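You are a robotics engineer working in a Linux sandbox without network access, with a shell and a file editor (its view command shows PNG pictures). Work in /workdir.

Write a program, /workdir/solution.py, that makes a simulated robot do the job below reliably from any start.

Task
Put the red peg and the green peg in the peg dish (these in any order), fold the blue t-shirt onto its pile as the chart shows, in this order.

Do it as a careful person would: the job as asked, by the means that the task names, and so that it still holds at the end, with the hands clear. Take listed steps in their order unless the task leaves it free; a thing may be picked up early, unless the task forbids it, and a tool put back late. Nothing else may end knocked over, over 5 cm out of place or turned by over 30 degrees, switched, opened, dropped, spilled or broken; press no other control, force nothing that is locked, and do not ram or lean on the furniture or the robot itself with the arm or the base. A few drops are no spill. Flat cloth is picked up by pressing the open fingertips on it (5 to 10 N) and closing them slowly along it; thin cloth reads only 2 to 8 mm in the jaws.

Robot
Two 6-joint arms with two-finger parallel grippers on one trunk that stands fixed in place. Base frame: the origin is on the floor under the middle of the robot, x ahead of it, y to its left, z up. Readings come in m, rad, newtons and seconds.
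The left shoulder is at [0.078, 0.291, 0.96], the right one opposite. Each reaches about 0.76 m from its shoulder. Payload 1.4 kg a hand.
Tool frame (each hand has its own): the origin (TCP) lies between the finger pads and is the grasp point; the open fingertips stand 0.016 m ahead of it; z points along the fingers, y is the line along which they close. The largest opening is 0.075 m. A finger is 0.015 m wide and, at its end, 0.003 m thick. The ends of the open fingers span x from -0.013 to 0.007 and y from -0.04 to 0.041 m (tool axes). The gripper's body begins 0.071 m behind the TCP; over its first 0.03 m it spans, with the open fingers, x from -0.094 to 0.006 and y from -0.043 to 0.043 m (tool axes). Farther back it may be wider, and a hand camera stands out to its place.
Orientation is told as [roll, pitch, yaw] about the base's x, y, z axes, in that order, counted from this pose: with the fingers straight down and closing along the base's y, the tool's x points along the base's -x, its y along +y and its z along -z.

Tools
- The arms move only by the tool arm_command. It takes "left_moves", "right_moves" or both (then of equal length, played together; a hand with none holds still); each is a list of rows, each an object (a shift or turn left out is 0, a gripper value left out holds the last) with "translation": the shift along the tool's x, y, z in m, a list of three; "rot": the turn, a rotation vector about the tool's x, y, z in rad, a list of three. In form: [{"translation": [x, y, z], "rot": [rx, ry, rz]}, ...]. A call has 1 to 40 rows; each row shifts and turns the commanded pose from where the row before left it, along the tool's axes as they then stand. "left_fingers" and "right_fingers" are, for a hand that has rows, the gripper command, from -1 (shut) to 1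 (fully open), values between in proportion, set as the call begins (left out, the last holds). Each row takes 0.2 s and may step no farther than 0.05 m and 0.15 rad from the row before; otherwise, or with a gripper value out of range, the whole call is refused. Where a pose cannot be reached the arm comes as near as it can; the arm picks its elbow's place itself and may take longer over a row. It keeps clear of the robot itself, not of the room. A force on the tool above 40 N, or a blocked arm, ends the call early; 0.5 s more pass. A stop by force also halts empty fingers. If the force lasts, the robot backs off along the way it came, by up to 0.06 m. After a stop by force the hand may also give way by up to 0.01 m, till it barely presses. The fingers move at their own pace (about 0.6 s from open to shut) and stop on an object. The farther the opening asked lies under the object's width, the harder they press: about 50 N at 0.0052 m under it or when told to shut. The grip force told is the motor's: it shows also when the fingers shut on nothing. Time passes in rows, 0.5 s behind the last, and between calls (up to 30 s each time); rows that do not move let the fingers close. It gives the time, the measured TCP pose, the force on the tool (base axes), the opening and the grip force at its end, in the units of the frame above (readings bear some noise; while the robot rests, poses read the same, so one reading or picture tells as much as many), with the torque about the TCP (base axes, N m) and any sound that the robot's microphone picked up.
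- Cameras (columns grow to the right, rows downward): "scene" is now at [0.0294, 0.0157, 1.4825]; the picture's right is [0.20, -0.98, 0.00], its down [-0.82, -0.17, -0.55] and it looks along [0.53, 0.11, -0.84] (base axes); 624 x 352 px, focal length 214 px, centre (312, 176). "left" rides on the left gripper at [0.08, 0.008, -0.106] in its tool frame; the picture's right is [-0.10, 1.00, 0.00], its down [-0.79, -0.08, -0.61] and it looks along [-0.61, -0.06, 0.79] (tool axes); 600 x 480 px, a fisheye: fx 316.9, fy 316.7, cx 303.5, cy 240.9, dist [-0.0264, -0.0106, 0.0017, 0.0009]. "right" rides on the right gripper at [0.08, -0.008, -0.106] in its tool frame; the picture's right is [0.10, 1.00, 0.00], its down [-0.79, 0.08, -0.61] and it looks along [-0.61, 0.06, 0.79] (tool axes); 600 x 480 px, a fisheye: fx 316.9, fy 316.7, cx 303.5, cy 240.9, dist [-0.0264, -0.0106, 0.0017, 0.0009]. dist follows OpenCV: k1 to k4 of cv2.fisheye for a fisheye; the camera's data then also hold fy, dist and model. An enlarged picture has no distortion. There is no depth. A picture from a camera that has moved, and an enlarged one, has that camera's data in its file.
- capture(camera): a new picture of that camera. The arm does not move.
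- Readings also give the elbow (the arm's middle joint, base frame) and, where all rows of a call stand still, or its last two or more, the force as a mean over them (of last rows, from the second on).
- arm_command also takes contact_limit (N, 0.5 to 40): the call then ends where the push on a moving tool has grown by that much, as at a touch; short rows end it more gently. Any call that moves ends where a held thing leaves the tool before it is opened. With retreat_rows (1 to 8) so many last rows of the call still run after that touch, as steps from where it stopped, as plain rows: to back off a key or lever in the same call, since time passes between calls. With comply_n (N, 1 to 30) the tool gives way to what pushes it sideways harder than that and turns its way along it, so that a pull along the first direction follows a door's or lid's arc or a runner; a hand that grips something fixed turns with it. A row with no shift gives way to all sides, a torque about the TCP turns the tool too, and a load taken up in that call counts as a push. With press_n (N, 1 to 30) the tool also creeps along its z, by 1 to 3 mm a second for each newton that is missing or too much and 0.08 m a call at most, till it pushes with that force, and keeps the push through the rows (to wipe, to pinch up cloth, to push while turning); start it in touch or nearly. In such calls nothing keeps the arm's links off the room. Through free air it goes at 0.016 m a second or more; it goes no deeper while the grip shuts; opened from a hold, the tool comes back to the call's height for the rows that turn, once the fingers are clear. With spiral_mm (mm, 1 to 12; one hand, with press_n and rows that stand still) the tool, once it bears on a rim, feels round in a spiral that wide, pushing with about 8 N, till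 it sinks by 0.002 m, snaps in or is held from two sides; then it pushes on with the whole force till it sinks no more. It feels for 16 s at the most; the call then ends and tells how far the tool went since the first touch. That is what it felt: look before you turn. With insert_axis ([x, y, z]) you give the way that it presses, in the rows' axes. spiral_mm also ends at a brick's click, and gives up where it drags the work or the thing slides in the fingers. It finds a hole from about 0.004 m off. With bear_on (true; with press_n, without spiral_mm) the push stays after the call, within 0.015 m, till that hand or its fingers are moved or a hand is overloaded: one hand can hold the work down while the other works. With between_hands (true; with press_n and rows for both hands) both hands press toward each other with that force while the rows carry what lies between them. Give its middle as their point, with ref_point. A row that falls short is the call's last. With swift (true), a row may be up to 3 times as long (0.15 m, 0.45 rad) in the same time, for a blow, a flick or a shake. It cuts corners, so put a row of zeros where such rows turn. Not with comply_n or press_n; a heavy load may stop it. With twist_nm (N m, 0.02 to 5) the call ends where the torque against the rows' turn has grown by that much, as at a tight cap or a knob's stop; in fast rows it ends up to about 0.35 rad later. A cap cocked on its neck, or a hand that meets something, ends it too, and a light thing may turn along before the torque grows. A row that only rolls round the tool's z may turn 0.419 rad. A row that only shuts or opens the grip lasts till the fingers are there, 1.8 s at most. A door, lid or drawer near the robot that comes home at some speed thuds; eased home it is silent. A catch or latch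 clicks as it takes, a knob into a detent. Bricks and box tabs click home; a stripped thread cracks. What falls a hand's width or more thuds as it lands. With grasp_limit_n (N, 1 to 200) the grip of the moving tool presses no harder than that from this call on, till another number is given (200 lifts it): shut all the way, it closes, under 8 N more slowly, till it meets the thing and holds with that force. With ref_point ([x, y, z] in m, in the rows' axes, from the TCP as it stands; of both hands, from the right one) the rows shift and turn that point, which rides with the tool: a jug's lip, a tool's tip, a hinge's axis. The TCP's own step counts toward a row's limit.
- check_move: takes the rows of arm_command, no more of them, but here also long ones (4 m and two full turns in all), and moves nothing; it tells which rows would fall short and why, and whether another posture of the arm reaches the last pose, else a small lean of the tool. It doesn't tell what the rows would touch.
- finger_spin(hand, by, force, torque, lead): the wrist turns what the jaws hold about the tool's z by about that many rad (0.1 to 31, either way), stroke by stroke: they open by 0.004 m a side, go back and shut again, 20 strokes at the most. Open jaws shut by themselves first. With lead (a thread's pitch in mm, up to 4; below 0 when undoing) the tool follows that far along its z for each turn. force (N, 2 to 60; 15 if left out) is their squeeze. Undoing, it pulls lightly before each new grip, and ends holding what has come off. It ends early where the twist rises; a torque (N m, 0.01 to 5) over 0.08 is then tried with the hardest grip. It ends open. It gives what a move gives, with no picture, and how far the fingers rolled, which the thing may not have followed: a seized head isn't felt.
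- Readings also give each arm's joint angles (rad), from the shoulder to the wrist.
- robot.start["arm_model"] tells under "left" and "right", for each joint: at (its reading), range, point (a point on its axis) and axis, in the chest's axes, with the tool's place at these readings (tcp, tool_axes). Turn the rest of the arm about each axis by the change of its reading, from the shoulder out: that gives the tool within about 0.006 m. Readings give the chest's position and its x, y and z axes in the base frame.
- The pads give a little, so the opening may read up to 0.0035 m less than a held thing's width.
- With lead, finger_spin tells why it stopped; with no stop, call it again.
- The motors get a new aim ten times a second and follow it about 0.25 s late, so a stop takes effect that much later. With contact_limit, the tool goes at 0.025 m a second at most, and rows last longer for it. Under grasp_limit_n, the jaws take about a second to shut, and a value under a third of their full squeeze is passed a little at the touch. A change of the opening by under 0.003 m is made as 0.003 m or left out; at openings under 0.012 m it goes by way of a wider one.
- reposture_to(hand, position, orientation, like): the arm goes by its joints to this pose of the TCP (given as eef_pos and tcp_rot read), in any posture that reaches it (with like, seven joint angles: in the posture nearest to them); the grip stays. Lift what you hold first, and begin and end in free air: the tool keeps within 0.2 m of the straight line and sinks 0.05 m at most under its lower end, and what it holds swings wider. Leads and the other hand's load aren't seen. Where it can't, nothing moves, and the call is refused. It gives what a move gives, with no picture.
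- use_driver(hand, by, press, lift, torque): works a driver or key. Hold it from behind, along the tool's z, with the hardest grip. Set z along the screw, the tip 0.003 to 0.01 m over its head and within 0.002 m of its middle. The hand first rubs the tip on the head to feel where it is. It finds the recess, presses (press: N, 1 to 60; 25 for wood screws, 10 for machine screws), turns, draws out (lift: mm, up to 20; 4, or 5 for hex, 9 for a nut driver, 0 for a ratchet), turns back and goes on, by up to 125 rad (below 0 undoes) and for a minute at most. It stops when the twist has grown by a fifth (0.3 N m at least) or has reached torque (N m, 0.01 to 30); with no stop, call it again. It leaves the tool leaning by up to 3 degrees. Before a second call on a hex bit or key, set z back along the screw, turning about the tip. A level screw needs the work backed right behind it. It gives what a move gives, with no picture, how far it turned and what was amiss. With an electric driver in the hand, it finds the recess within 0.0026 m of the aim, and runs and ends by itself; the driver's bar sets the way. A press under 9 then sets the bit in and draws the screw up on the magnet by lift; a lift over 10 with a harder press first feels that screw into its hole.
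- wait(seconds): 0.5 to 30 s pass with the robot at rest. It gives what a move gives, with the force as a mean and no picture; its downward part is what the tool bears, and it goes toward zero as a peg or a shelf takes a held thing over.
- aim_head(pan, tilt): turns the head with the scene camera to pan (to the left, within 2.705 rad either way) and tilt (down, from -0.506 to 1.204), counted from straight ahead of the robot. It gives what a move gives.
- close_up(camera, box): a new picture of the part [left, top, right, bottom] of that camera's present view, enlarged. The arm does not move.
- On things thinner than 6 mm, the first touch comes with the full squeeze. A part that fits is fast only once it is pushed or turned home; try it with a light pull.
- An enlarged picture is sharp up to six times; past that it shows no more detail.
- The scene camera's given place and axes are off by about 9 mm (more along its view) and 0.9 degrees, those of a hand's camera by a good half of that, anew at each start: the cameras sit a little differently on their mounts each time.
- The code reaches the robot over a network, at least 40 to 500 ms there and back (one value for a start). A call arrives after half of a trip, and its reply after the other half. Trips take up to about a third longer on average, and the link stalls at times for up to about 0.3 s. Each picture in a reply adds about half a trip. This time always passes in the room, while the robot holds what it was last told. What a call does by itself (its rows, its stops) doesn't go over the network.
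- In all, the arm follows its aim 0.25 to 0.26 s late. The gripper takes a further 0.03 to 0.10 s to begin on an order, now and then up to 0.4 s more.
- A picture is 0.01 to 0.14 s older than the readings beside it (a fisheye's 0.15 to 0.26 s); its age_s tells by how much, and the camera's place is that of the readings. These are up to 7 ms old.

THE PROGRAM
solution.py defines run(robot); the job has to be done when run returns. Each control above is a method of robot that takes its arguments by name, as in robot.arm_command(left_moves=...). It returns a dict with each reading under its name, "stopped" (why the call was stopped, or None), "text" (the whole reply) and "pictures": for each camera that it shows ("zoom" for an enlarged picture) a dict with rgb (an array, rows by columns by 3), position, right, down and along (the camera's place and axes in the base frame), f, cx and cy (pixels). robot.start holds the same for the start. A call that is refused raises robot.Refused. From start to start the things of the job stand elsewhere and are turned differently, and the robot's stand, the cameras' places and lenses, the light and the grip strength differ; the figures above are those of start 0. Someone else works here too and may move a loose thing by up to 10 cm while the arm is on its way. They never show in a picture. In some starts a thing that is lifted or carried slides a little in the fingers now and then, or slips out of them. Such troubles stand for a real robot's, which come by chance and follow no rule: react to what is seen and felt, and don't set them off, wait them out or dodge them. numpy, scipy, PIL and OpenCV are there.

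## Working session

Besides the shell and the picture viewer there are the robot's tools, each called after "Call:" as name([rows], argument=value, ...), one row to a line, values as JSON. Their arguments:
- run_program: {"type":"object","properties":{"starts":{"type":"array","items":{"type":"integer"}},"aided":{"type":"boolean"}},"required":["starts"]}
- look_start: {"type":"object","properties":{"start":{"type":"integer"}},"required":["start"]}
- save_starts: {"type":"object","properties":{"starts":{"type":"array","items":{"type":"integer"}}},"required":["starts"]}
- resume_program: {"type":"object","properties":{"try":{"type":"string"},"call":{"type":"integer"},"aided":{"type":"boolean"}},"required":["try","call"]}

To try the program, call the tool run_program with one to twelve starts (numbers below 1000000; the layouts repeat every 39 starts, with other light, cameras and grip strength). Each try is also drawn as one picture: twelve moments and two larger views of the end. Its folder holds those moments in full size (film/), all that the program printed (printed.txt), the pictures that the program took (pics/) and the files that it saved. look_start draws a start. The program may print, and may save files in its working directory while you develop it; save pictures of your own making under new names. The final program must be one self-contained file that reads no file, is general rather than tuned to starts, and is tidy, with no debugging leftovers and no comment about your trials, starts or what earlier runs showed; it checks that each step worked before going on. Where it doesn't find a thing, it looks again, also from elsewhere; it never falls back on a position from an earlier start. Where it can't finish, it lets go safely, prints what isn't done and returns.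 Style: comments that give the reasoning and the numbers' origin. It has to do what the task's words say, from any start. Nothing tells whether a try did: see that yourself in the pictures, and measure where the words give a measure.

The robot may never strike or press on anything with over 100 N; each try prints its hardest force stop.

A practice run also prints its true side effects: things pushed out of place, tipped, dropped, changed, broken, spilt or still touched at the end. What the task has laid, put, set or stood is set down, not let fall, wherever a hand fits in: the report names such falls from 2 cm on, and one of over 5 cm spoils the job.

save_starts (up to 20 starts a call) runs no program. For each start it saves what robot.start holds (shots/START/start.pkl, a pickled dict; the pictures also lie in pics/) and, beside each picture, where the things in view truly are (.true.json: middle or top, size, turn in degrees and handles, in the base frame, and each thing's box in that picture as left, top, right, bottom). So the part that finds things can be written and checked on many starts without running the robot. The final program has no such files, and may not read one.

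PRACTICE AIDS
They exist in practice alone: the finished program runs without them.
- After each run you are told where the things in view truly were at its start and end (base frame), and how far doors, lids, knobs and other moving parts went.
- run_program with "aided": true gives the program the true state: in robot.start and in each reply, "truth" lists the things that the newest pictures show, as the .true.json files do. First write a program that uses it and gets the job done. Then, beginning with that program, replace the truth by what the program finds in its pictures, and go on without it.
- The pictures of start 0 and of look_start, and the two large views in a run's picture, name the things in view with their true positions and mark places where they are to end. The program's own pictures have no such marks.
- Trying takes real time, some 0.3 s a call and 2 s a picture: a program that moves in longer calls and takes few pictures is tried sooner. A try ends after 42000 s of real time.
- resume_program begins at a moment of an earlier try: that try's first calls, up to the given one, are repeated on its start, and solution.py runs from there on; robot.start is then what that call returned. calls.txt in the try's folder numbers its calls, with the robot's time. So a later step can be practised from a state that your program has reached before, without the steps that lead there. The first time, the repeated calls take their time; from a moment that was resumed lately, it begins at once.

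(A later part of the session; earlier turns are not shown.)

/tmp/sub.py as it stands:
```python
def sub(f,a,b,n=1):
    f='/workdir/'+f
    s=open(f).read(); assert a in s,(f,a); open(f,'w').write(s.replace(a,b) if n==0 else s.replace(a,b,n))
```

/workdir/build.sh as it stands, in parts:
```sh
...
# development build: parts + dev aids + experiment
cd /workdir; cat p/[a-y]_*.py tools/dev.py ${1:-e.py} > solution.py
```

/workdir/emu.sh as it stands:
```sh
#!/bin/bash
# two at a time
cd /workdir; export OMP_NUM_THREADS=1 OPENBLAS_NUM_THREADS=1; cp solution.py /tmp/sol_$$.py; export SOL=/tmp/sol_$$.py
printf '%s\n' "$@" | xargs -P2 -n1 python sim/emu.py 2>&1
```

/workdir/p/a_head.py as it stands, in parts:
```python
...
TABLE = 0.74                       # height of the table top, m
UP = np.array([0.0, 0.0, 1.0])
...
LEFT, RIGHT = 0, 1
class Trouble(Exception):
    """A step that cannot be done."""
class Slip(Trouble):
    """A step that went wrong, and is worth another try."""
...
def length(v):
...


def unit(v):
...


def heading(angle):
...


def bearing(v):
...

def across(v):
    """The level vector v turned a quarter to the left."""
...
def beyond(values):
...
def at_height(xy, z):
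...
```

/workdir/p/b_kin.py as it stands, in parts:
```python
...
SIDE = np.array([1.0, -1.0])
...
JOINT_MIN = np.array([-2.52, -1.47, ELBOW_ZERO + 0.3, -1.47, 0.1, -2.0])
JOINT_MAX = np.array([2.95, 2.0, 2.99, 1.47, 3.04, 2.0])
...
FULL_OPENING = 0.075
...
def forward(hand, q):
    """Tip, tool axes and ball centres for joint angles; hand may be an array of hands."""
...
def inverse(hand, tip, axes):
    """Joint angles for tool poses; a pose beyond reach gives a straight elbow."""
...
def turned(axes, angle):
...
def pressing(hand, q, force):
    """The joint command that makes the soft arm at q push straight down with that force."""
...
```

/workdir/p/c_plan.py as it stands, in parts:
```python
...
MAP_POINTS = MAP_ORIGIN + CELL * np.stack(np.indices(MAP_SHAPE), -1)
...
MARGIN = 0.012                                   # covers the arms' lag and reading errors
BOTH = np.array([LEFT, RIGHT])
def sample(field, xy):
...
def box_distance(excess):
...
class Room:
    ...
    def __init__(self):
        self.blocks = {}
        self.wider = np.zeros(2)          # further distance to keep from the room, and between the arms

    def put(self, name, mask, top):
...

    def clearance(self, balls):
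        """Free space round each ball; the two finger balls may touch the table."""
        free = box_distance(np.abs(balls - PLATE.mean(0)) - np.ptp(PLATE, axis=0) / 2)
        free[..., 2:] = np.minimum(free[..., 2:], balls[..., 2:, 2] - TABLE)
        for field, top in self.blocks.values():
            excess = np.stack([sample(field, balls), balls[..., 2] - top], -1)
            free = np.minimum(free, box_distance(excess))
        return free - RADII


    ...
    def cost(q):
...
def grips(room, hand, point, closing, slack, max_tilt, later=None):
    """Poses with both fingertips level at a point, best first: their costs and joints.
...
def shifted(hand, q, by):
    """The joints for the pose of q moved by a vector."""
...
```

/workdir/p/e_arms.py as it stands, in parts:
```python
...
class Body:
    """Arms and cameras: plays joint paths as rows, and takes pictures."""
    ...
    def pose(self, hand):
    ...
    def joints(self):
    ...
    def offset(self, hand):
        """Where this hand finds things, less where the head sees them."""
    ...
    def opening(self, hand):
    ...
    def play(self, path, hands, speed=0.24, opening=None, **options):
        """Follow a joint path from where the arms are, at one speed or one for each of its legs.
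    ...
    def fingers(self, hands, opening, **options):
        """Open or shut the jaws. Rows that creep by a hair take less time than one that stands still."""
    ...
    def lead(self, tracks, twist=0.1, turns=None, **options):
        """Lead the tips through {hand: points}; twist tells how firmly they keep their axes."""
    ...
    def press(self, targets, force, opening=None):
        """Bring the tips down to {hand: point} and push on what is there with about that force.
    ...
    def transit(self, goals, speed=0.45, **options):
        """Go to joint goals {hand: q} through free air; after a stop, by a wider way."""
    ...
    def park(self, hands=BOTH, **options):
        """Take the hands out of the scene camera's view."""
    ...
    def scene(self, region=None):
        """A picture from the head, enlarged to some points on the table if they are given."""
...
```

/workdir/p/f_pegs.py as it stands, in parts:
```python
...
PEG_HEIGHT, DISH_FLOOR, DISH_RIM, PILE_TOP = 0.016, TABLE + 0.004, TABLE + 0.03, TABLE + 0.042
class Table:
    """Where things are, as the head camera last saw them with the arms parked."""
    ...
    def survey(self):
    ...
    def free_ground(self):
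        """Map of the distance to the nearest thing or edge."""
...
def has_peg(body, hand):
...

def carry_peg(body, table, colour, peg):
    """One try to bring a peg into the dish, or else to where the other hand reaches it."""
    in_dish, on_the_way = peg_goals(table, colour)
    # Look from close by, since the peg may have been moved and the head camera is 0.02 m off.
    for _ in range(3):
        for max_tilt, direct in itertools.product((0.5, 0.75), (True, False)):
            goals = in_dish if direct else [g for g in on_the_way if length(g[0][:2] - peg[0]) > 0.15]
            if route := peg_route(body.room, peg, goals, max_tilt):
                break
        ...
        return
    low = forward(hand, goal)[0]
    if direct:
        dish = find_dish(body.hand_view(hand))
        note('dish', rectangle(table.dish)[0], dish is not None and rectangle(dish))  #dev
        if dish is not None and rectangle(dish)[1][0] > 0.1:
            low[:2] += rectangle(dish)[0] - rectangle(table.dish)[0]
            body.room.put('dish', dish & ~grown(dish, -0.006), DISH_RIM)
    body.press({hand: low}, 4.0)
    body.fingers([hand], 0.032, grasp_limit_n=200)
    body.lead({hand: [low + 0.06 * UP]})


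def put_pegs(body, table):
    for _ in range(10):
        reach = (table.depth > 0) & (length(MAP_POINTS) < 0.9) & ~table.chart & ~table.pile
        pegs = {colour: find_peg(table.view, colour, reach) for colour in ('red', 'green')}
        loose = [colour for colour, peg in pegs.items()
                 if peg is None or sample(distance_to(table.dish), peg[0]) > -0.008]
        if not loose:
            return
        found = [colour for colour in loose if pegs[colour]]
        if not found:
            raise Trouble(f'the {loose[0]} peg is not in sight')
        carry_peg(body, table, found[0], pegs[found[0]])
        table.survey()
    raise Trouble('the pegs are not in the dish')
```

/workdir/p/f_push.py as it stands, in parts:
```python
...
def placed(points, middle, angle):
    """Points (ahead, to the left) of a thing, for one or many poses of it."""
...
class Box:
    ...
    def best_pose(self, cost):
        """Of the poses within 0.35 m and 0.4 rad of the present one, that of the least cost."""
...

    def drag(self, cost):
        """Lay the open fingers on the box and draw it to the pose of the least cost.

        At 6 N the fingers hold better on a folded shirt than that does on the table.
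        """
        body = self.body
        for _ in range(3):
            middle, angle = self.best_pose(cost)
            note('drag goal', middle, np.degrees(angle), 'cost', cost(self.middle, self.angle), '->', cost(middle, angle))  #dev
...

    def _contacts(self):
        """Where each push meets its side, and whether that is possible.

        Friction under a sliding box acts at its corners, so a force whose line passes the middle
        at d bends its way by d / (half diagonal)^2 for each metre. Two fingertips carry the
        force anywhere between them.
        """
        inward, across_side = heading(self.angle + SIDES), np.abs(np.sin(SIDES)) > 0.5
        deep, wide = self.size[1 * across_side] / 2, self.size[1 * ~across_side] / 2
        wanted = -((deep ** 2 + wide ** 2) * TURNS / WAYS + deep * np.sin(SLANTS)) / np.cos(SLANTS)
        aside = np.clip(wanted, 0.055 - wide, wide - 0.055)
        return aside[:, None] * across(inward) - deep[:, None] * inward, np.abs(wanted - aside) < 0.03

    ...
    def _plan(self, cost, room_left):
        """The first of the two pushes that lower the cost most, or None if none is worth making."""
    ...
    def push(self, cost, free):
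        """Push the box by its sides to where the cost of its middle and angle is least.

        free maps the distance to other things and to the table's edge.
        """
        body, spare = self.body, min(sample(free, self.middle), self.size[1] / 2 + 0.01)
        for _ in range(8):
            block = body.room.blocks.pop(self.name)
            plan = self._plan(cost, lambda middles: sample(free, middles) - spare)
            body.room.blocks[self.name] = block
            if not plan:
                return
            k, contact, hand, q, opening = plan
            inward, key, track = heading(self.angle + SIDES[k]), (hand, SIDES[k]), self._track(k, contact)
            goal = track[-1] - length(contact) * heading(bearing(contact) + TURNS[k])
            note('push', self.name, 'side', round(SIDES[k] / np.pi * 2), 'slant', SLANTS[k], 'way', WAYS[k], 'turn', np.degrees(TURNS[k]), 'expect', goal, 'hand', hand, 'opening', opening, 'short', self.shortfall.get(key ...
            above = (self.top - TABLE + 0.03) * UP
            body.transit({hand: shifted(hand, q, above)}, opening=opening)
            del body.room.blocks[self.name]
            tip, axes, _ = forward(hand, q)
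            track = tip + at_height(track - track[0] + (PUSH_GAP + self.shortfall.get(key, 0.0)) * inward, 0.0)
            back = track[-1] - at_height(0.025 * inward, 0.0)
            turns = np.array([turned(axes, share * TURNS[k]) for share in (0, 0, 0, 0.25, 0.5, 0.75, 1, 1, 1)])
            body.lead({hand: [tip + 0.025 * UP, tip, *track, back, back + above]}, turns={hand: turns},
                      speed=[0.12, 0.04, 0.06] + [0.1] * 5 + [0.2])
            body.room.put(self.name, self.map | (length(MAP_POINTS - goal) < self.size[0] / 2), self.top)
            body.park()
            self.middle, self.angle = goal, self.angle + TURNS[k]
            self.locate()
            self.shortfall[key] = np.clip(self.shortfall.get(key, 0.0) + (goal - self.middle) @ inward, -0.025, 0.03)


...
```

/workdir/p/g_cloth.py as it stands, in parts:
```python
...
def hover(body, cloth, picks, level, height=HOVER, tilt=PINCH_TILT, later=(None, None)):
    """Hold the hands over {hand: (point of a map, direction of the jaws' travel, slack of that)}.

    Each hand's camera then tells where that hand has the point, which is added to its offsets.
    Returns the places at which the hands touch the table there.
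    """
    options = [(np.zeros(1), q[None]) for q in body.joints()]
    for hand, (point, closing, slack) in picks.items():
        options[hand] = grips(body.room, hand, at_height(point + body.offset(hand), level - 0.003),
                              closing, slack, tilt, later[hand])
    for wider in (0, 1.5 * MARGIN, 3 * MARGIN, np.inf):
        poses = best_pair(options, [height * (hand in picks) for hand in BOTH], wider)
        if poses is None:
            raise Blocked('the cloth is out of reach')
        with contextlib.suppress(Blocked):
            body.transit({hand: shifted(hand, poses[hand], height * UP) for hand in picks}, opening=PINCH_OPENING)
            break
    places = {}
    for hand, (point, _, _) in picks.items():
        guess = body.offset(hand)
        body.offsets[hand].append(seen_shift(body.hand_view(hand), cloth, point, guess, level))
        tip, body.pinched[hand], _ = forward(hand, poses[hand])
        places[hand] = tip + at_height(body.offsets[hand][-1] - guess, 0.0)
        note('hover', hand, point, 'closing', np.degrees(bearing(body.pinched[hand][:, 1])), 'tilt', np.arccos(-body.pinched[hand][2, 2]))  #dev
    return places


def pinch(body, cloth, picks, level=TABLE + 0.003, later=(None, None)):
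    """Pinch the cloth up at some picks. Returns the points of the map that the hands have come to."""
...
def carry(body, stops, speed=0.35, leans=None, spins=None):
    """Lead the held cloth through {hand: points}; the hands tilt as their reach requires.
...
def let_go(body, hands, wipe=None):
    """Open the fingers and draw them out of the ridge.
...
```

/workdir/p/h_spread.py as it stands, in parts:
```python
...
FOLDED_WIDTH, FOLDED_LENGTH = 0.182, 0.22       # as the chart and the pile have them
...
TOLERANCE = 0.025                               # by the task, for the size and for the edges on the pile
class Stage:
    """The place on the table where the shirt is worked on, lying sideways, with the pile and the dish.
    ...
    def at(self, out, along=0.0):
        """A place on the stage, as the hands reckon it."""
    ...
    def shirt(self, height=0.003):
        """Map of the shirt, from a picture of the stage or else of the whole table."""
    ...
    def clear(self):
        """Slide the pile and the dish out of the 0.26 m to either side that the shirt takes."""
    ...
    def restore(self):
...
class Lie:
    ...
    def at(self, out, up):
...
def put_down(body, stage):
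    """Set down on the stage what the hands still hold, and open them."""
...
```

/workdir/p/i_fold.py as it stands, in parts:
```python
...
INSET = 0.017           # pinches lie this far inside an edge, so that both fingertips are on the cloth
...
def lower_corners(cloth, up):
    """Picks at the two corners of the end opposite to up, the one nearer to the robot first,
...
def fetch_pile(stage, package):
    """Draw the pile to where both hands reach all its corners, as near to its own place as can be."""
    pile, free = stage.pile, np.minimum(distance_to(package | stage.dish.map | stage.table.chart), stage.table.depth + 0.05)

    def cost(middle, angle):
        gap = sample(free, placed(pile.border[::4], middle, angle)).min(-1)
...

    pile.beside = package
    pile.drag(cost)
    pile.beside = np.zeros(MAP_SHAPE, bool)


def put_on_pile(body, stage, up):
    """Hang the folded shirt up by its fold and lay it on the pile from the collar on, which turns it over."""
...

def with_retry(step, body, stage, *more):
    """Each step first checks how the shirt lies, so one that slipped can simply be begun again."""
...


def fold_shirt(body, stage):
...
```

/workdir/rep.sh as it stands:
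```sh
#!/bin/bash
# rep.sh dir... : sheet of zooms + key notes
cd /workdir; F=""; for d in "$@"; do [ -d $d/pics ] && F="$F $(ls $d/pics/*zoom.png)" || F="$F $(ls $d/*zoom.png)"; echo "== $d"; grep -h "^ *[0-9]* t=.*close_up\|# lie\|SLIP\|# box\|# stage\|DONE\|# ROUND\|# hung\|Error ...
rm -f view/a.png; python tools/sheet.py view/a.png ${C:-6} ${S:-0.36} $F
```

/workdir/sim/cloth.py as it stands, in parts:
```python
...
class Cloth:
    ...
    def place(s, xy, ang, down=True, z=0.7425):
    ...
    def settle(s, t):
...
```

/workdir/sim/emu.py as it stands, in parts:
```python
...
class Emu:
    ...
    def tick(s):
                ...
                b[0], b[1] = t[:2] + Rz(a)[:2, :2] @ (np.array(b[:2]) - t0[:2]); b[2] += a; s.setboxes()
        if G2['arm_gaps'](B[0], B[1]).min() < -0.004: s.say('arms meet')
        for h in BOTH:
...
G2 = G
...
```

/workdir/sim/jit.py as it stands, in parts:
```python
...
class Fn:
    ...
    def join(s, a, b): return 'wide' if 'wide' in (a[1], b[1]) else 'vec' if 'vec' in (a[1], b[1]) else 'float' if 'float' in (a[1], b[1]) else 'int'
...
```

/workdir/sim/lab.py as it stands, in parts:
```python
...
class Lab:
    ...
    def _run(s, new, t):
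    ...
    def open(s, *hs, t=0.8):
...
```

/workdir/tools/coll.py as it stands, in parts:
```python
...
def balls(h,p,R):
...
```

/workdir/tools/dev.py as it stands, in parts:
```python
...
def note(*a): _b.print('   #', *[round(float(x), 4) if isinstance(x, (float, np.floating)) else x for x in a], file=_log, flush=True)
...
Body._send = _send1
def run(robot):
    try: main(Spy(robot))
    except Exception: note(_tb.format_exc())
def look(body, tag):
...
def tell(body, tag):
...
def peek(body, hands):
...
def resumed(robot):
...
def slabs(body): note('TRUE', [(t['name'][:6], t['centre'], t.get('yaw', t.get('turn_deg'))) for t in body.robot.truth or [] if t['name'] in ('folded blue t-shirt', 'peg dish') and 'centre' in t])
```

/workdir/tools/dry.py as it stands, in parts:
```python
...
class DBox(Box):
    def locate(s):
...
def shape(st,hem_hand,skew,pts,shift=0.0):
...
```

View /workdir/view/a.png

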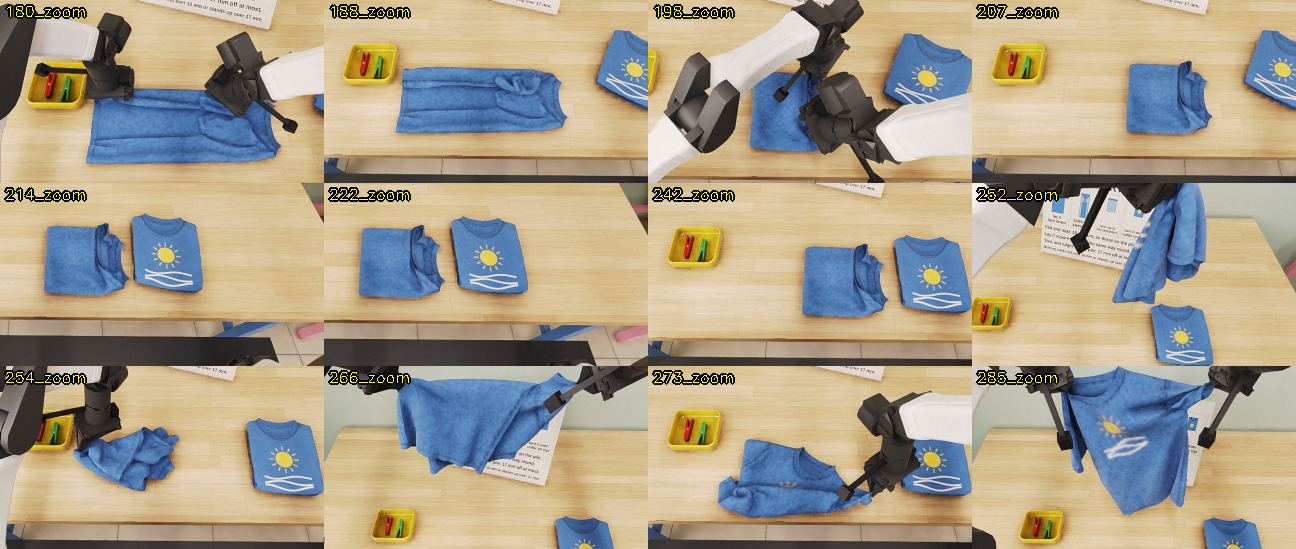

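```bash
cd /workdir && sed -n 150,220p sim/emu.py | cut -c1-260; cat > p/j_run.py <<'EOF'
# ---------------------------------------------------------------- the job
def run(robot):
    body, stage, left_to_do = Body(robot), None, ['the pegs into the dish', 'the shirt onto its pile']
    try:
        table = Table(body)
        put_pegs(body, table)
        del left_to_do[0]
        stage = Stage(body, table)
        fold_shirt(body, stage)
        del left_to_do[0]
    except (Trouble, robot.Refused) as trouble:
        print(f'Not done: {" and ".join(left_to_do)}, since {trouble}.')
        note(_tb.format_exc())  #dev
    try:
        if stage:
            put_down(body, stage)
            stage.restore()
        body.park()
    except (Trouble, robot.Refused) as trouble:
        print(f'Not done: tidying up, since {trouble}.')
        note(_tb.format_exc())  #dev
    note('ALL DONE', left_to_do); slabs(body)  #dev


EOF
cat > /tmp/ed7.py <<'EOF'
from sub import sub
sub('tools/dev.py', '''def run(robot):
    try: main''', '''_run = run
def run(robot):
    try: main''')
sub('p/f_pegs.py', '''        carry_peg(body, table, found[0], pegs[found[0]])
        table.survey()
''', '''        with contextlib.suppress(Blocked):
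            carry_peg(body, table, found[0], pegs[found[0]])
        for hand in BOTH:
            if has_peg(body, hand):
                free = MAP_POINTS[(table.free_ground() > 0.06) & (MAP_POINTS[..., 0] > 0.28)]
                set_peg_down(body, hand, at_height(free[np.argmin(length(free - body.tip(hand)[:2]))], TABLE))
        table.survey()
''')
sub('p/f_pegs.py', '''    body.press({hand: low}, 4.0)
    body.fingers([hand], 0.032, grasp_limit_n=200)
    body.lead({hand: [low + 0.06 * UP]})
''', '''    set_peg_down(body, hand, low)
''')
sub('p/f_pegs.py', '''def carry_peg(body''', '''def set_peg_down(body, hand, place):
    body.press({hand: place}, 4.0)
    body.fingers([hand], 0.032, grasp_limit_n=200)
    body.lead({hand: [place + 0.06 * UP]})


def carry_peg(body''')
sub('p/i_fold.py', '''    pile.beside = package
''', '''    pile.beside = package
    pile.locate()
''')
EOF
PYTHONPATH=/tmp python /tmp/ed7.py; cat > e.py <<'EOF'
ROUNDS, PEEK, CAP, ATTEMPTS = 12, False, 125, 2
def zoom(body, pile, tag):
    body.park(); body.scene(pile.middle + 0.17 * heading(np.arange(8) * np.pi / 4)); tell(body, tag); slabs(body)
_far = fold_far_side
def fold_far_side(*a):
    globals().update(PEEK=True, CAP=150); return _far(*a)
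_restore = Stage.restore
def _restore2(stage):
    body, pile = stage.body, stage.pile
    _restore(stage); zoom(body, pile, 'restored')
    if pile.top == PILE_TOP: return
    del body.room.blocks['pile']
    for spot in placed(np.array([[0.05, 0.04], [0.05, -0.04], [-0.05, -0.04], [-0.05, 0.04]]), pile.middle, pile.angle):
        tip = at_height(spot + body.offset(RIGHT), PILE_TOP + 0.018)
        q = grips(body.room, RIGHT, tip, pile.angle, 1.5, 0.3)[1][0]
        body.transit({RIGHT: shifted(RIGHT, q, 0.05 * UP)}, opening=FULL_OPENING); peek(body, [RIGHT])
        body.press({RIGHT: tip}, 6.0); body.lead({RIGHT: [tip + 0.05 * UP]})
    zoom(body, pile, 'patted')
def main(robot):
    emu = "EMU" in globals(); flat = _os.environ.get('FLAT')
    if not flat and robot.start.get('t', 9) is not None and robot.start.get('t', 9) < 1: return _run(robot)
    if emu:
        for k, p in enumerate(EMU.pegs): p[0][:2] = np.array(EMU.L['dish'][:2]) + [0, 0.04 * k - 0.02]
    body = resumed(robot); table = Table(body); stage = Stage(body, table)
    if emu and flat:
        globals().update(TOLERANCE=0.06, ROUNDS=5)
        stage.clear(); EMU.cl.place(stage.at(0.01), bearing(int(flat) * stage.along), False); EMU.cl.settle(0.2)
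    if not emu: stage.clear = lambda: None; globals().update(TOLERANCE=0.05, ROUNDS=3, CAP=75, ATTEMPTS=1)
    fold_shirt(body, stage); slabs(body); _restore2(stage); note('ALL DONE')
EOF
./build.sh; time FLAT=-1 TB=300 EMU="dict(kc=30,Lb=.009,yld=4)" ./emu.sh 19 12
```

```text
        h = HANDS.index(hand); s.cmd[h] = (np.array(position), Rot.from_euler('xyz', orientation).as_matrix() @ DOWN); s.qc[h] = inverse(h, *s.cmd[h]); s.idle(2); return s.reply()
    def render(s, c, W, H, chart=True):
        cv = Canvas(c, W, H); L = s.L; I = np.eye(3)
        cv.box(s.table[0], s.table[1], Rz(s.table[2]), (222, 190, 150), 0.04); cv.box(s.pile[0], s.pile[1], Rz(s.pile[2]), None, 0.02, 10)
        if chart:
            R = Rz(s.chart[2]) @ Rot.from_euler('y', 0.35).as_matrix(); cv.box(s.chart[0], (0.003, 0.42, 0.275), R, (400, 400, 400))
            for k in range(9): cv.box(s.chart[0] + R @ [-0.003, 0, 0.026 * (k - 4)], (0.002, 0.36, 0.003), R, (150, 150, 150))
        d = np.r_[L['dish'][:2], 0.742]; R = Rz(L['dish'][2]); Y = (215, 195, 35); cv.box(d, (0.13, 0.12, 0.004), R, Y)
        for g in (-1, 1): cv.box(d + R @ [0.063 * g, 0, 0.013], (0.004, 0.12, 0.03), R, Y); cv.box(d + R @ [0, 0.058 * g, 0.013], (0.13, 0.004, 0.03), R, Y)
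        for (p, R), col in zip(s.pegs, [(170, 30, 25), (40, 130, 35)]): cv.box(p, (0.072, 0.017, 0.016), R, col)
        D = (42, 42, 44); cv.box(np.array([-0.1, 0, 0.885]), (0.514, 0.82, 0.02), I, D); P, RR, B = s.true()
        for h in BOTH:
            p, R = P[h], RR[h]; cv.box(p + R @ [-0.044, 0, -0.086], (0.1, 0.09, 0.03), R, D, 0.015); cv.box(p + R @ [-0.044, 0, -0.15], (0.06, 0.06, 0.1), R, D, 0.02)
            for g in (-1, 1):
                y = s.w[h] / 2; V = np.array([[x, g * (y + dy), z] for z, xs, t in ((0.016, (-0.005, 0.005), 0.003), (-0.071, (-0.06, 0.005), 0.035)) for x in xs for dy in (0, t)])
                cv.add(p + V @ R.T, np.array([[0, 1, 3], [0, 3, 2], [0, 1, 5], [0, 5, 4], [2, 3, 7], [2, 7, 6], [0, 2, 6], [0, 6, 4], [1, 3, 7], [1, 7, 5]]), np.tile(D, (8, 1)))
            for a, b, col in ((G['WAIST'][h], B[h, -5], (235, 235, 235)), (B[h, -5], B[h, -1], (235, 235, 235)), (B[h, -1], B[h, 10], D)):
                u = (b - a) / np.linalg.norm(b - a); v = np.cross(u, [0.01, 0.02, 1]); v /= np.linalg.norm(v); cv.box((a + b) / 2, (np.linalg.norm(b - a) + 0.04, 0.07, 0.07), np.array([u, v, np.cross(u, v)]).T, col)
        cv.cloth(s.cl.x); return cv.image()
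    def picture(s, cam, box=None):
        if cam == 'scene':
            a = np.array([np.cos(s.pan) * np.cos(s.tilt), np.sin(s.pan) * np.cos(s.tilt), -np.sin(s.tilt)]); r = np.array([np.sin(s.pan), -np.cos(s.pan), 0]); W, H = 624, 352
            c = dict(position=np.array([0.03, 0.0, 1.482]), along=a, right=r, down=np.cross(a, r), f=s.st0['pictures']['scene']['f'], cx=312., cy=176.); t = dict(c)
            if box is not None:
                k = min(W / (box[2] - box[0]), H / (box[3] - box[1])); c.update(f=c['f'] * k, cx=(c['cx'] - (box[0] + box[2]) / 2) * k + W / 2, cy=(c['cy'] - (box[1] + box[3]) / 2) * k + H / 2); t = dict(c)
            t['position'] = c['position'] + s.cerr[cam][0]
            for k in ('along', 'right', 'down'): t[k] = s.cerr[cam][1] @ c[k]
        else:
            h = HANDS.index(cam); c0 = s.st0['pictures'][cam]; W, H = 600, 480; c = {k: v for k, v in c0.items() if k != 'rgb'}; t = dict(c)
            p0, R0 = np.array(s.st0[cam + '_eef_pos']), Rot.from_euler('xyz', s.st0[cam + '_tcp_rot']).as_matrix() @ DOWN
            for o, (p, R, _), e in ((c, forward(BOTH, s.q), (0, np.eye(3))), (t, s.true(), s.cerr[cam])):
                o['position'] = p[h] + R[h] @ (R0.T @ (c0['position'] - p0) + e[0])
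                for k in ('along', 'right', 'down'): o[k] = R[h] @ e[1] @ R0.T @ c0[k]
        c['rgb'] = np.clip(cv2.GaussianBlur(s.render(t, W, H), (0, 0), 0.6) + s.rg.normal(size=(H, W, 3)) * 2, 0, 255).astype(np.uint8)
        if s.out: cv2.imwrite(f"{s.out}/{s.n:03d}_{cam if box is None else 'zoom'}.png", c['rgb'][..., ::-1])
        return c
    def capture(s, camera): s.idle(0.3); s.n += 1; r = dict(text='', stopped=None); r['pictures'] = {camera: s.picture(camera)}; r['truth'] = s.truth(); return r
    def close_up(s, camera, box): s.idle(0.3); s.n += 1; r = dict(text='', stopped=None); r['pictures'] = {'zoom': s.picture(camera, box)}; r['truth'] = s.truth(); return r
G2 = G
if __name__ == '__main__':
    src = open(os.environ.get('SOL', '/workdir/solution.py')).read()
    for n in map(int, sys.argv[1:]):
        out = os.environ.get('OUT', f'/tmp/emu/{n}'); os.system(f'rm -rf {out}; mkdir -p {out}'); os.chdir(out); t = time.time()
        e = Emu(n, out, **eval(os.environ.get('EMU', '{}'))); g = {'EMU': e}; exec(compile(src, 'solution.py', 'exec'), g); g['run'](e); e.idle(1); e.capture('scene')
        log = open('log.txt').read() if os.path.exists('log.txt') else ''
        print(n, f't={e.t:.0f} awake {e.awake:.0f} calls {e.n} real {time.time() - t:.0f}', e.notes, 'pegs', [int(1000 * np.linalg.norm(p[0][:2] - e.L['dish'][:2])) for p in e.pegs], log[log.index('Traceback'):][-int(os.environ.get('TB', 400)):] if 'Traceback'
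12 t=121 awake 32 calls 111 real 39 [(63.3, 'arms meet'), (94.0, 'pinch missed')] pegs [20, 20] ^^^^^^
  File "solution.py", line 1670, in fold_shirt
    stage.clear()
    ~~~~~~~~~~~^^
  File "solution.py", line 1346, in clear
    box.drag(cost)
    ~~~~~~~~^^^^^^
  File "solution.py", line 990, in drag
    del body.room.blocks[self.name]
        ~~~~~~~~~~~~~~~~^^^^^^^^^^^
KeyError: 'pile'


19 t=214 awake 38 calls 157 real 47 [(43.2, 'arms meet'), (138.6, 'out of reach')] pegs [20, 20] 
real	0m48.370s
user	1m24.885s
sys	0m1.053s
```

```bash
cd /workdir && grep -n "blocks" p/*.py && cat > /tmp/ed8.py <<'EOF'
from sub import sub
sub('p/c_plan.py', '''        self.wider = np.zeros(2) ''', '''        self.touched = None               # the block that is being worked on, and is not avoided
        self.wider = np.zeros(2) ''')
sub('p/c_plan.py', '''    def clearance(self, balls):''', '''    @contextlib.contextmanager
    def touching(self, name):
        self.touched = name
        try:
            yield
        finally:
            self.touched = None

    def clearance(self, balls):''')
sub('p/c_plan.py', '''        for field, top in self.blocks.values():
            excess = np.stack([sample(field, balls), balls[..., 2] - top], -1)
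            free = np.minimum(free, box_distance(excess))
''', '''        for name, (field, top) in self.blocks.items():
            if name != self.touched:
                free = np.minimum(free, box_distance(np.stack([sample(field, balls), balls[..., 2] - top], -1)))
''')
s=open('/workdir/p/f_push.py').read()
a=s.index('    def drag(self, cost):'); b=s.index('    def _contacts(self):')
s=s[:a]+'''    def _drag_path(self, middle, angle):
        """The best hand, and its joints on the way, for drawing the box to a pose."""
        room, shares = self.body.room, np.linspace(0, 1, 7)
        turns, best = shares * (angle - self.angle), (np.inf, None)
        tracks = placed(np.array([[0, 0], [-0.03, 0], [-0.06, 0], [0.04, 0]]),
                        self.middle + np.outer(shares, middle - self.middle), self.angle + turns)
        for hand, k in itertools.product(BOTH, range(tracks.shape[1])):
            track = at_height(tracks[:, k] + self.body.offset(hand), self.top)
            costs, poses = grips(room, hand, track[0], self.angle + np.pi / 2, np.pi / 2, 0.5)
            axes = forward(hand, poses)[1]
            path = inverse(hand, track[:, None], np.array([turned(axes, turn) for turn in turns]))
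            costs += (0.15 * k + 10 * beyond(np.maximum(JOINT_MIN - path, path - JOINT_MAX)).max((0, 2))
                      + 100 * beyond(MARGIN - room.clearance(forward(hand, path)[2])).max((0, 2)))
            if costs.size and costs.min() < best[0]:
                best = (costs.min(), (hand, path[:, np.argmin(costs)]))
        if best[1] is None:
            raise Trouble(f'the {self.name} is out of reach')
        note('drag hand', best[1][0], 'cost', best[0])  #dev
        return best[1]

    def drag(self, cost):
        """Lay the open fingers on the box and draw it to the pose of the least cost.

        At 6 N the fingers hold better on a folded shirt than that does on the table.
        """
        body = self.body
        for _ in range(3):
            middle, angle = self.best_pose(cost)
            note('drag goal', middle, np.degrees(angle), 'cost', cost(self.middle, self.angle), '->', cost(middle, angle))  #dev
            if cost(self.middle, self.angle) < cost(middle, angle) + 0.018:
                return
            with body.room.touching(self.name):
                hand, path = self._drag_path(middle, angle)
                tips = forward(hand, path)[0]
                body.transit({hand: shifted(hand, path[0], 0.05 * UP)}, opening=FULL_OPENING)
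                body.press({hand: tips[0]}, 6.0)
                # The soft arm trails a dragging command by some 0.025 m, so that reaches farther.
                error, lead = body.tip(hand) - tips[0], at_height(0.025 * unit((tips[-1] - tips[0])[:2]), 0.0)
                rows = np.tile(body.joints(), (len(path), 1, 1))
                rows[1:, hand] = [pressing(hand, shifted(hand, q, error + lead), 6.0) for q in path[1:]]
                body.play(rows, [hand], 0.1)
                note('drag short', tips[-1] + error - body.tip(hand))  #dev
                self.middle, self.angle = middle + (body.tip(hand) - error - tips[-1])[:2], angle
                body.lead({hand: [body.tip(hand) + 0.05 * UP]})
                body.park()
            self.locate()

'''+s[b:]
open('/workdir/p/f_push.py','w').write(s)
sub('p/f_push.py', '''            block = body.room.blocks.pop(self.name)
            plan = self._plan(cost, lambda middles: sample(free, middles) - spare)
            body.room.blocks[self.name] = block
''', '''            with body.room.touching(self.name):
                plan = self._plan(cost, lambda middles: sample(free, middles) - spare)
''')
sub('p/f_push.py', '''            del body.room.blocks[self.name]
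''', '')
sub('p/f_push.py', '''            body.lead({hand: [tip + 0.025 * UP, tip, *track, back, back + above]}, turns={hand: turns},
                      speed=[0.12, 0.04, 0.06] + [0.1] * 5 + [0.2])
''', '''            with body.room.touching(self.name):
                body.lead({hand: [tip + 0.025 * UP, tip, *track, back, back + above]}, turns={hand: turns},
                          speed=[0.12, 0.04, 0.06] + [0.1] * 5 + [0.2])
''')
s=open('/workdir/p/i_fold.py').read()
a=s.index('def put_on_pile('); b=s.index('def with_retry(')
s=s[:a]+'''def lay_on_pile(body, pile, ends, hung):
    """Lay the hanging package down from the collar on, till the hands with its fold are at {hand: place}."""
    collar = heading(pile.angle)
    stops = np.array([[hung + 0.01, hung + 0.005, 0], [hung - 0.015, hung - 0.025, 0], [0.055, 0.5 * hung - 0.015, 0.1],
                      [0.012, 0.03, 0.35], [0.0, 0.014, 0.4]])
    with body.room.touching('pile'):
        carry(body, {hand: at_height(ends[hand] + stops[:, :1] * collar, PILE_TOP + stops[:, 1]) for hand in BOTH},
              0.15, -stops[:, 2:] * collar)
        look(body, 'package laid'); peek(body, BOTH)  #dev
        let_go(body, BOTH, -0.045 * collar)
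    pile.top = PILE_TOP + 0.025
    body.room.put('pile', pile.map, pile.top)
    body.park()


def put_on_pile(body, stage, up):
    """Hang the folded shirt up by its fold and lay it on the pile from the collar on, which turns it over."""
    pile = stage.pile
    cloth = stage.shirt(0.012)
    corners, sides, middle, up, wide, long = lower_corners(cloth, up)
    if abs(wide - FOLDED_WIDTH) > TOLERANCE or abs(long - FOLDED_LENGTH) > 1.5 * TOLERANCE:
        raise Slip('the hem is not folded up neatly')
    fetch_pile(stage, cloth)
    collar, cloth = heading(pile.angle), cloth | pile.map
    # The corner on the left of the way up ends on the right of the way to the collar.
    hands = [RIGHT if side > 0 else LEFT for side in sides]
    near_edge = pile.middle - (FOLDED_LENGTH / 2 - 0.016) * collar
    spots = {hand: near_edge + SIDE[hand] * (wide / 2 - INSET) * across(collar) for hand in BOTH}
    with body.room.touching('pile'):
        hover(body, cloth, {hand: (spots[hand], pile.angle, 0.7) for hand in BOTH}, PILE_TOP - 0.012, 0.05, 0.85)
    shifts = [offsets[-1] for offsets in body.offsets]
    points = pinch(body, cloth, {hand: (corner, bearing(up) - 0.25 * side, 0.55) for hand, corner, side in zip(hands, corners, sides)},
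                   TABLE + 0.012, [(at_height(spots[hand], PILE_TOP), pile.angle + np.pi - bearing(up)) for hand in BOTH])
    note('fold reads', body.opening(LEFT), body.opening(RIGHT))  #dev
    hung = long - INSET + 0.008
    ends = {hand: near_edge + shifts[hand] + (0.004 * SIDE[hand] - (points[hand] - middle) @ across(up)) * across(collar)
            for hand in BOTH}
    carry(body, {hand: [at_height(points[hand] + body.offsets[hand][-1] + 0.03 * up, TABLE + 0.1),
                        at_height(points[hand] + body.offsets[hand][-1] + 0.14 * up, PILE_TOP + hung + 0.02),
                        at_height(ends[hand] + (hung + 0.015) * collar, PILE_TOP + hung + 0.03)] for hand in BOTH}, 0.2)
    look(body, 'package hung'); peek(body, BOTH)  #dev
    lay_on_pile(body, pile, ends, hung)
    body.scene(pile.middle + 0.17 * heading(np.arange(8) * np.pi / 4)); tell(body, 'ON PILE'); note('pile was', pile.middle, np.degrees(pile.angle))  #dev


'''+s[b:]
open('/workdir/p/i_fold.py','w').write(s)
sub('sim/emu.py', "if G2['arm_gaps'](B[0], B[1]).min() < -0.004", "if G2['arm_gaps'](*G2['forward'](BOTH, s.qc)[2]).min() < 0.0")
sub('sim/emu.py', "G2 = G\n", "G2 = {}; prog.use(G2, 'c')\n")
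sub('e.py', "    del body.room.blocks['pile']\n", "    body.room.touched = 'pile'\n")
EOF
PYTHONPATH=/tmp python /tmp/ed8.py; grep -n "blocks" p/*.py; ./build.sh; time FLAT=-1 TB=300 EMU="dict(kc=30,Lb=.009,yld=4)" ./emu.sh 19 12; C=7 S=0.3 ./rep.sh /tmp/emu/19 /tmp/emu/12
```

```text
p/c_plan.py:29:    """What the arms keep clear of: table, trunk, and named blocks that stand on the table."""
p/c_plan.py:32:        self.blocks = {}
p/c_plan.py:36:        self.blocks[name] = (distance_to(mask), top)
p/c_plan.py:42:        for field, top in self.blocks.values():
p/f_push.py:76:            del body.room.blocks[self.name]
p/f_push.py:176:            block = body.room.blocks.pop(self.name)
p/f_push.py:178:            body.room.blocks[self.name] = block
p/f_push.py:187:            del body.room.blocks[self.name]
p/i_fold.py:98:    del body.room.blocks['pile']
p/c_plan.py:29:    """What the arms keep clear of: table, trunk, and named blocks that stand on the table."""
p/c_plan.py:32:        self.blocks = {}
p/c_plan.py:37:        self.blocks[name] = (distance_to(mask), top)
p/c_plan.py:51:        for name, (field, top) in self.blocks.items():
19 t=214 awake 38 calls 157 real 46 [(138.6, 'out of reach')] pegs [20, 20] 
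12 t=232 awake 114 calls 203 real 106 [(94.0, 'pinch missed'), (165.3, 'arms meet')] pegs [20, 20] age); note('ALL DONE')
    ~~~~~~~~~~^^^^^^^^^^^^^
  File "solution.py", line 1691, in fold_shirt
    spread_out(body, stage)
    ~~~~~~~~~~^^^^^^^^^^^^^
  File "solution.py", line 1540, in spread_out
    raise Trouble('the shirt could not be spread out')
Trouble: the shirt could not be spread out


== /tmp/emu/19
  6|  7|  8|stage [0.38 0.  ] -0.0 cost 0.0243|  9|lie: misfit 0.0036 area 0.1317 flat True hem 0 turn 0.8594 straight 0.256 folds [0.146 0.157] neat False|hung 0.346 median 0.242 low quarter 0.238 sun 50 spread 0.3583| 17| 19| 23|lie: misfit 0.0036 area 0.0986 flat True hem 0 turn 4.3831 straight 0.412 folds [0.066 0.081] neat True| 24|lie: misfit 0.0035 area 0.0986 flat True hem 0 turn 4.2112 straight 0.412 folds [0.067 0.08 ] neat True| 33| 41|box [0.404 0.023] -93.2372 size 0.2101 0.412 fill 0.9915 widths [0.218 0.219 0.21  0.201 0.197]| 51| 59|box [ 0.411 -0.069] -85.7888 size 0.2273 0.2158 fill 0.974 widths [0.22  0.229 0.224 0.226 0.221]| 60|drag goal [ 0.406 -0.324] -7.6305 cost 0.189 -> 0.0806| 66|drag goal [ 0.4   -0.301] 3.8287 cost 0.1016 -> 0.0631| 72|drag goal [ 0.398 -0.3  ] 2.3963 cost 0.0726 -> 0.0615| 85| 89| 97|push pile side 3 slant 0.25 way 0.22 turn -18.9076 expect [ 0.446 -0.518] hand 1 opening 0.075 short None|101|push pile side 3 slant 0.25 way 0.0961 turn -16.5133 expect [ 0.438 -0.525] hand 1 opening 0.075 short 0.03|105|push pile side 3 slant 0.25 way 0.0729 turn -6.2641 expect [ 0.452 -0.548] hand 1 opening 0.075 short 0.03|109|push pile side 1 slant -0.125 way 0.1266 turn -21.766 expect [ 0.488 -0.388] hand 1 opening 0.075 short None|113|push pile side 1 slant 0.125 way 0.0553 turn 9.5048 expect [ 0.494 -0.406] hand 1 opening 0.075 short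 0.03|117|push pile side 1 slant 0.125 way 0.1669 turn -28.6894 expect [ 0.537 -0.347] hand 1 opening 0.0338 short 0.03|121|push pile side 1 slant 0.25 way 0.042 turn -7.2111 expect [ 0.504 -0.393] hand 1 opening 0.075 short 0.03|125|push pile side 1 slant 0.25 way 0.042 turn -7.2111 expect [ 0.504 -0.393] hand 1 opening 0.075 short 0.03|129|130|155|ALL DONE|

== /tmp/emu/12
  6|  7|  8|stage [ 0.38  -0.015] -0.0 cost 0.0477|drag goal [ 0.409 -0.399] 6.8125 cost 0.2614 -> 0.0534| 14|drag goal [ 0.406 -0.397] 1.7992 cost 0.056 -> 0.0536| 15|lie: misfit 0.0029 area 0.1343 flat True hem 0 turn 1.3751 straight 0.242 folds [0.142 0.158] neat False|hung 0.33 median 0.234 low quarter 0.234 sun 48 spread 0.3455| 24| 26| 30|lie: misfit 0.0031 area 0.0915 flat True hem 0 turn 7.7063 straight 0.386 folds [0.047 0.068] neat True| 31|lie: misfit 0.0031 area 0.0915 flat True hem 0 turn 7.7063 straight 0.384 folds [0.047 0.068] neat True| 41| 49|box [0.421 0.032] -95.4717 size 0.2008 0.4071 fill 0.9963 widths [0.196 0.203 0.206 0.198 0.2  ]| 58| 66|box [ 0.416 -0.064] -98.3365 size 0.216 0.2222 fill 0.972 widths [0.215 0.215 0.229 0.211 0.186]| 67|drag goal [ 0.406 -0.307] 7.5287 cost 0.1405 -> 0.0599| 74|drag goal [ 0.409 -0.304] 12.5421 cost 0.0629 -> 0.0593|SLIP the cloth is not in the fingers| 92|box [ 0.413 -0.056] -100.6284 size 0.2146 0.2252 fill 0.9732 widths [0.206 0.213 0.225 0.212 0.193]| 93|drag goal [ 0.409 -0.302] 12.5421 cost 0.0622 -> 0.0557|SLIP the cloth is not in the fingers|drag goal [ 0.409 -0.402] 6.8125 cost 0.1464 -> 0.0528|115|drag goal [ 0.408 -0.395] 1.7992 cost 0.0576 -> 0.0532|116|lie: misfit 0.0153 area 0.0475 flat False hem 1 turn 15.3266 straight 0.042 folds [ 0.174 -0.018] neat False|ROUND [np.int64(1)] area 0.0475|hung 0.45 median 0.442 low quarter 0.414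 sun 0 spread 0.0|125|127|ROUND [np.int64(0)] area 0.0426|hung 0.31 median 0.234 low quarter 0.186 sun 70 spread 0.3586|138|145|ROUND [np.int64(1)] area 0.0607|hung 0.41 median 0.362 low quarter 0.118 sun 0 spread 0.2506|155|163|lie: misfit 0.0159 area 0.0718 flat False hem 0 turn 32.4294 straight 0.068 folds [ 0.071 -0.056] neat False|ROUND [np.int64(0), np.int64(1)] area 0.0718|hung 0.35 median 0.294 low quarter 0.034 sun 82 spread 0.355|177|184|ROUND [np.int64(0)] area 0.0511|hung 0.426 median 0.286 low quarter 0.21 sun 0 spread 0.2435|194|    raise Trouble('the shirt could not be spread out')|Trouble: the shirt could not be spread out|

real	1m46.658s
user	2m30.394s
sys	0m1.232s
```

View /workdir/view/a.png

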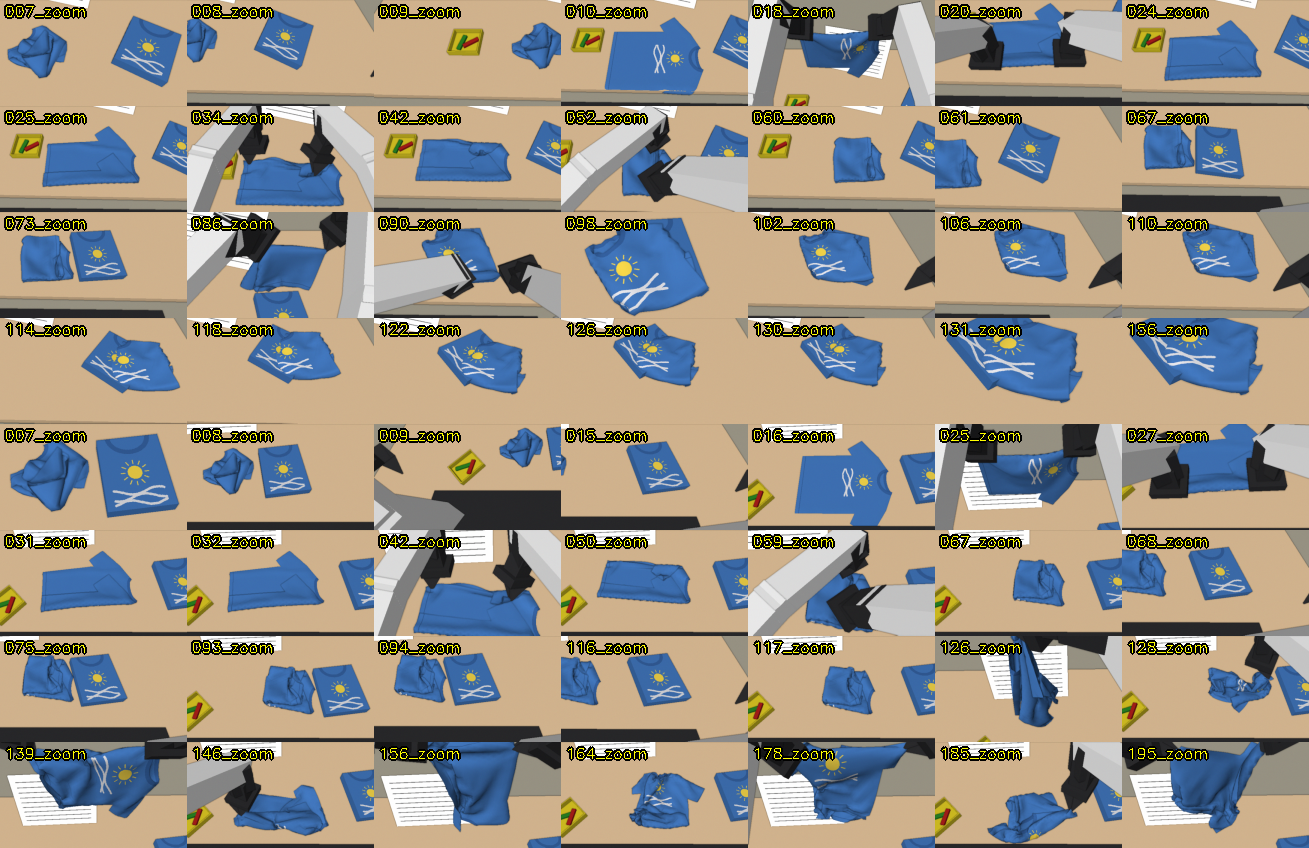

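```bash
cd /workdir && grep -n -B28 -m1 "SLIP" /tmp/emu/12/log.txt | cut -c1-200; grep -n -A3 "t=13[6-9]" /tmp/emu/19/log.txt | cut -c1-200 | head -20
```

```text
260-      r p=[0.522 0.025 0.837] F=[-1.1, -1.7, -1.8] w=0.04
261-   # lag mm [-2. -2. -3.] [ 2. -2.  5.] mrad [ -4. -15.  11.  -9.   8.   9.] [  7.  18. -18.  12.   4.  -6.]
262- 79 t=None cpu 0.0 real 0 capture camera=left
263-   # mount 0 [-4.622  3.081  1.382]
264-   # shift [ 0.002 -0.002] misfit 0.0225
265-   # hover 0 [0.342 0.038] closing 82.482 tilt 0.45
266- 80 t=None cpu 0.1 real 0 capture camera=right
267-   # mount 1 [ 1.711  2.361 -0.911]
268-   # shift [0.028 0.023] misfit 0.04
269-   # hover 1 [0.518 0.014] closing 94.3504 tilt 0.45
270-   # press fault 0.0016
271- 81 t=91.8 cpu 0.1 real 0 arm_command left_moves=9 right_moves=9
272-      l p=[0.331 0.043 0.761] F=[-2.0, 3.3, 1.8] w=0.04
273-      r p=[0.53  0.033 0.758] F=[2.2, -0.0, 0.1] w=0.04
274-   # lag mm [ 17. -14.  17.] [21. 15. 35.] mrad [  0.  35.  15.  27. -15.  -1.] [ -4.  49.  24.  27. -14.  -0.]
275- 82 t=92.9 cpu 0.0 real 0 arm_command left_moves=2 right_moves=2
276-      l p=[0.329 0.045 0.761] F=[0.1, -1.5, 3.2] w=0.04
277-      r p=[0.526 0.031 0.759] F=[-4.2, -1.7, 6.3] w=0.04
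278-   # lag mm [ 21. -17.  20.] [25. 15. 41.] mrad [  0.  44.  20.  31. -18.   2.] [ -0.  58.  30.  26. -16.   1.]
279- 83 t=93.8 cpu 0.0 real 0 arm_command left_moves=1
280-      l p=[0.327 0.046 0.761] F=[-1.3, -0.9, 7.3] w=0.04
281-   # lag mm [ 21. -17.  20.] mrad [ -0.  44.  20.  32. -19.   1.]
282- 84 t=95.1 cpu 0.0 real 1 arm_command left_moves=3 left_fingers=-1.0 right_moves=3 right_fingers=-1.0
283-      l p=[0.327 0.046 0.761] F=[3.8, 0.3, 4.6] w=0.008
284-      r p=[0.526 0.031 0.759] F=[-0.6, 2.9, 6.7] w=0.0
285-   # lag mm [ 21. -17.  20.] [25. 15. 41.] mrad [  0.  43.  21.  31. -18.   1.] [ -0.  58.  30.  26. -16.   1.]
286- 85 t=None cpu 0.0 real 0 capture camera=left
287- 86 t=None cpu 0.0 real 0 capture camera=right
288:   # SLIP the cloth is not in the fingers
356:108 t=137.3 cpu 0.0 real 0 arm_command right_moves=9 swift=True
357-      r p=[ 0.163 -0.474  1.04 ] F=[0.0, 0.3, -1.2] w=0.075
358-   # lag mm [ 3. -5. -0.] mrad [ -7. -10.   5.  15.  -7.   8.]
359-109 t=None cpu 0.0 real 0 close_up camera=scene box=[387, 133, 540, 265]
--
363:110 t=139.3 cpu 0.2 real 0 arm_command right_moves=5 right_fingers=1.0 swift=True
364-      r p=[ 0.414 -0.652  0.856] F=[1.2, 1.2, -2.9] w=0.075
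365-   # lag mm [ 15. -22.  -2.] mrad [  5.  42. -81. 146.  -6.   7.]
366-   # lead fault 0.0009
```

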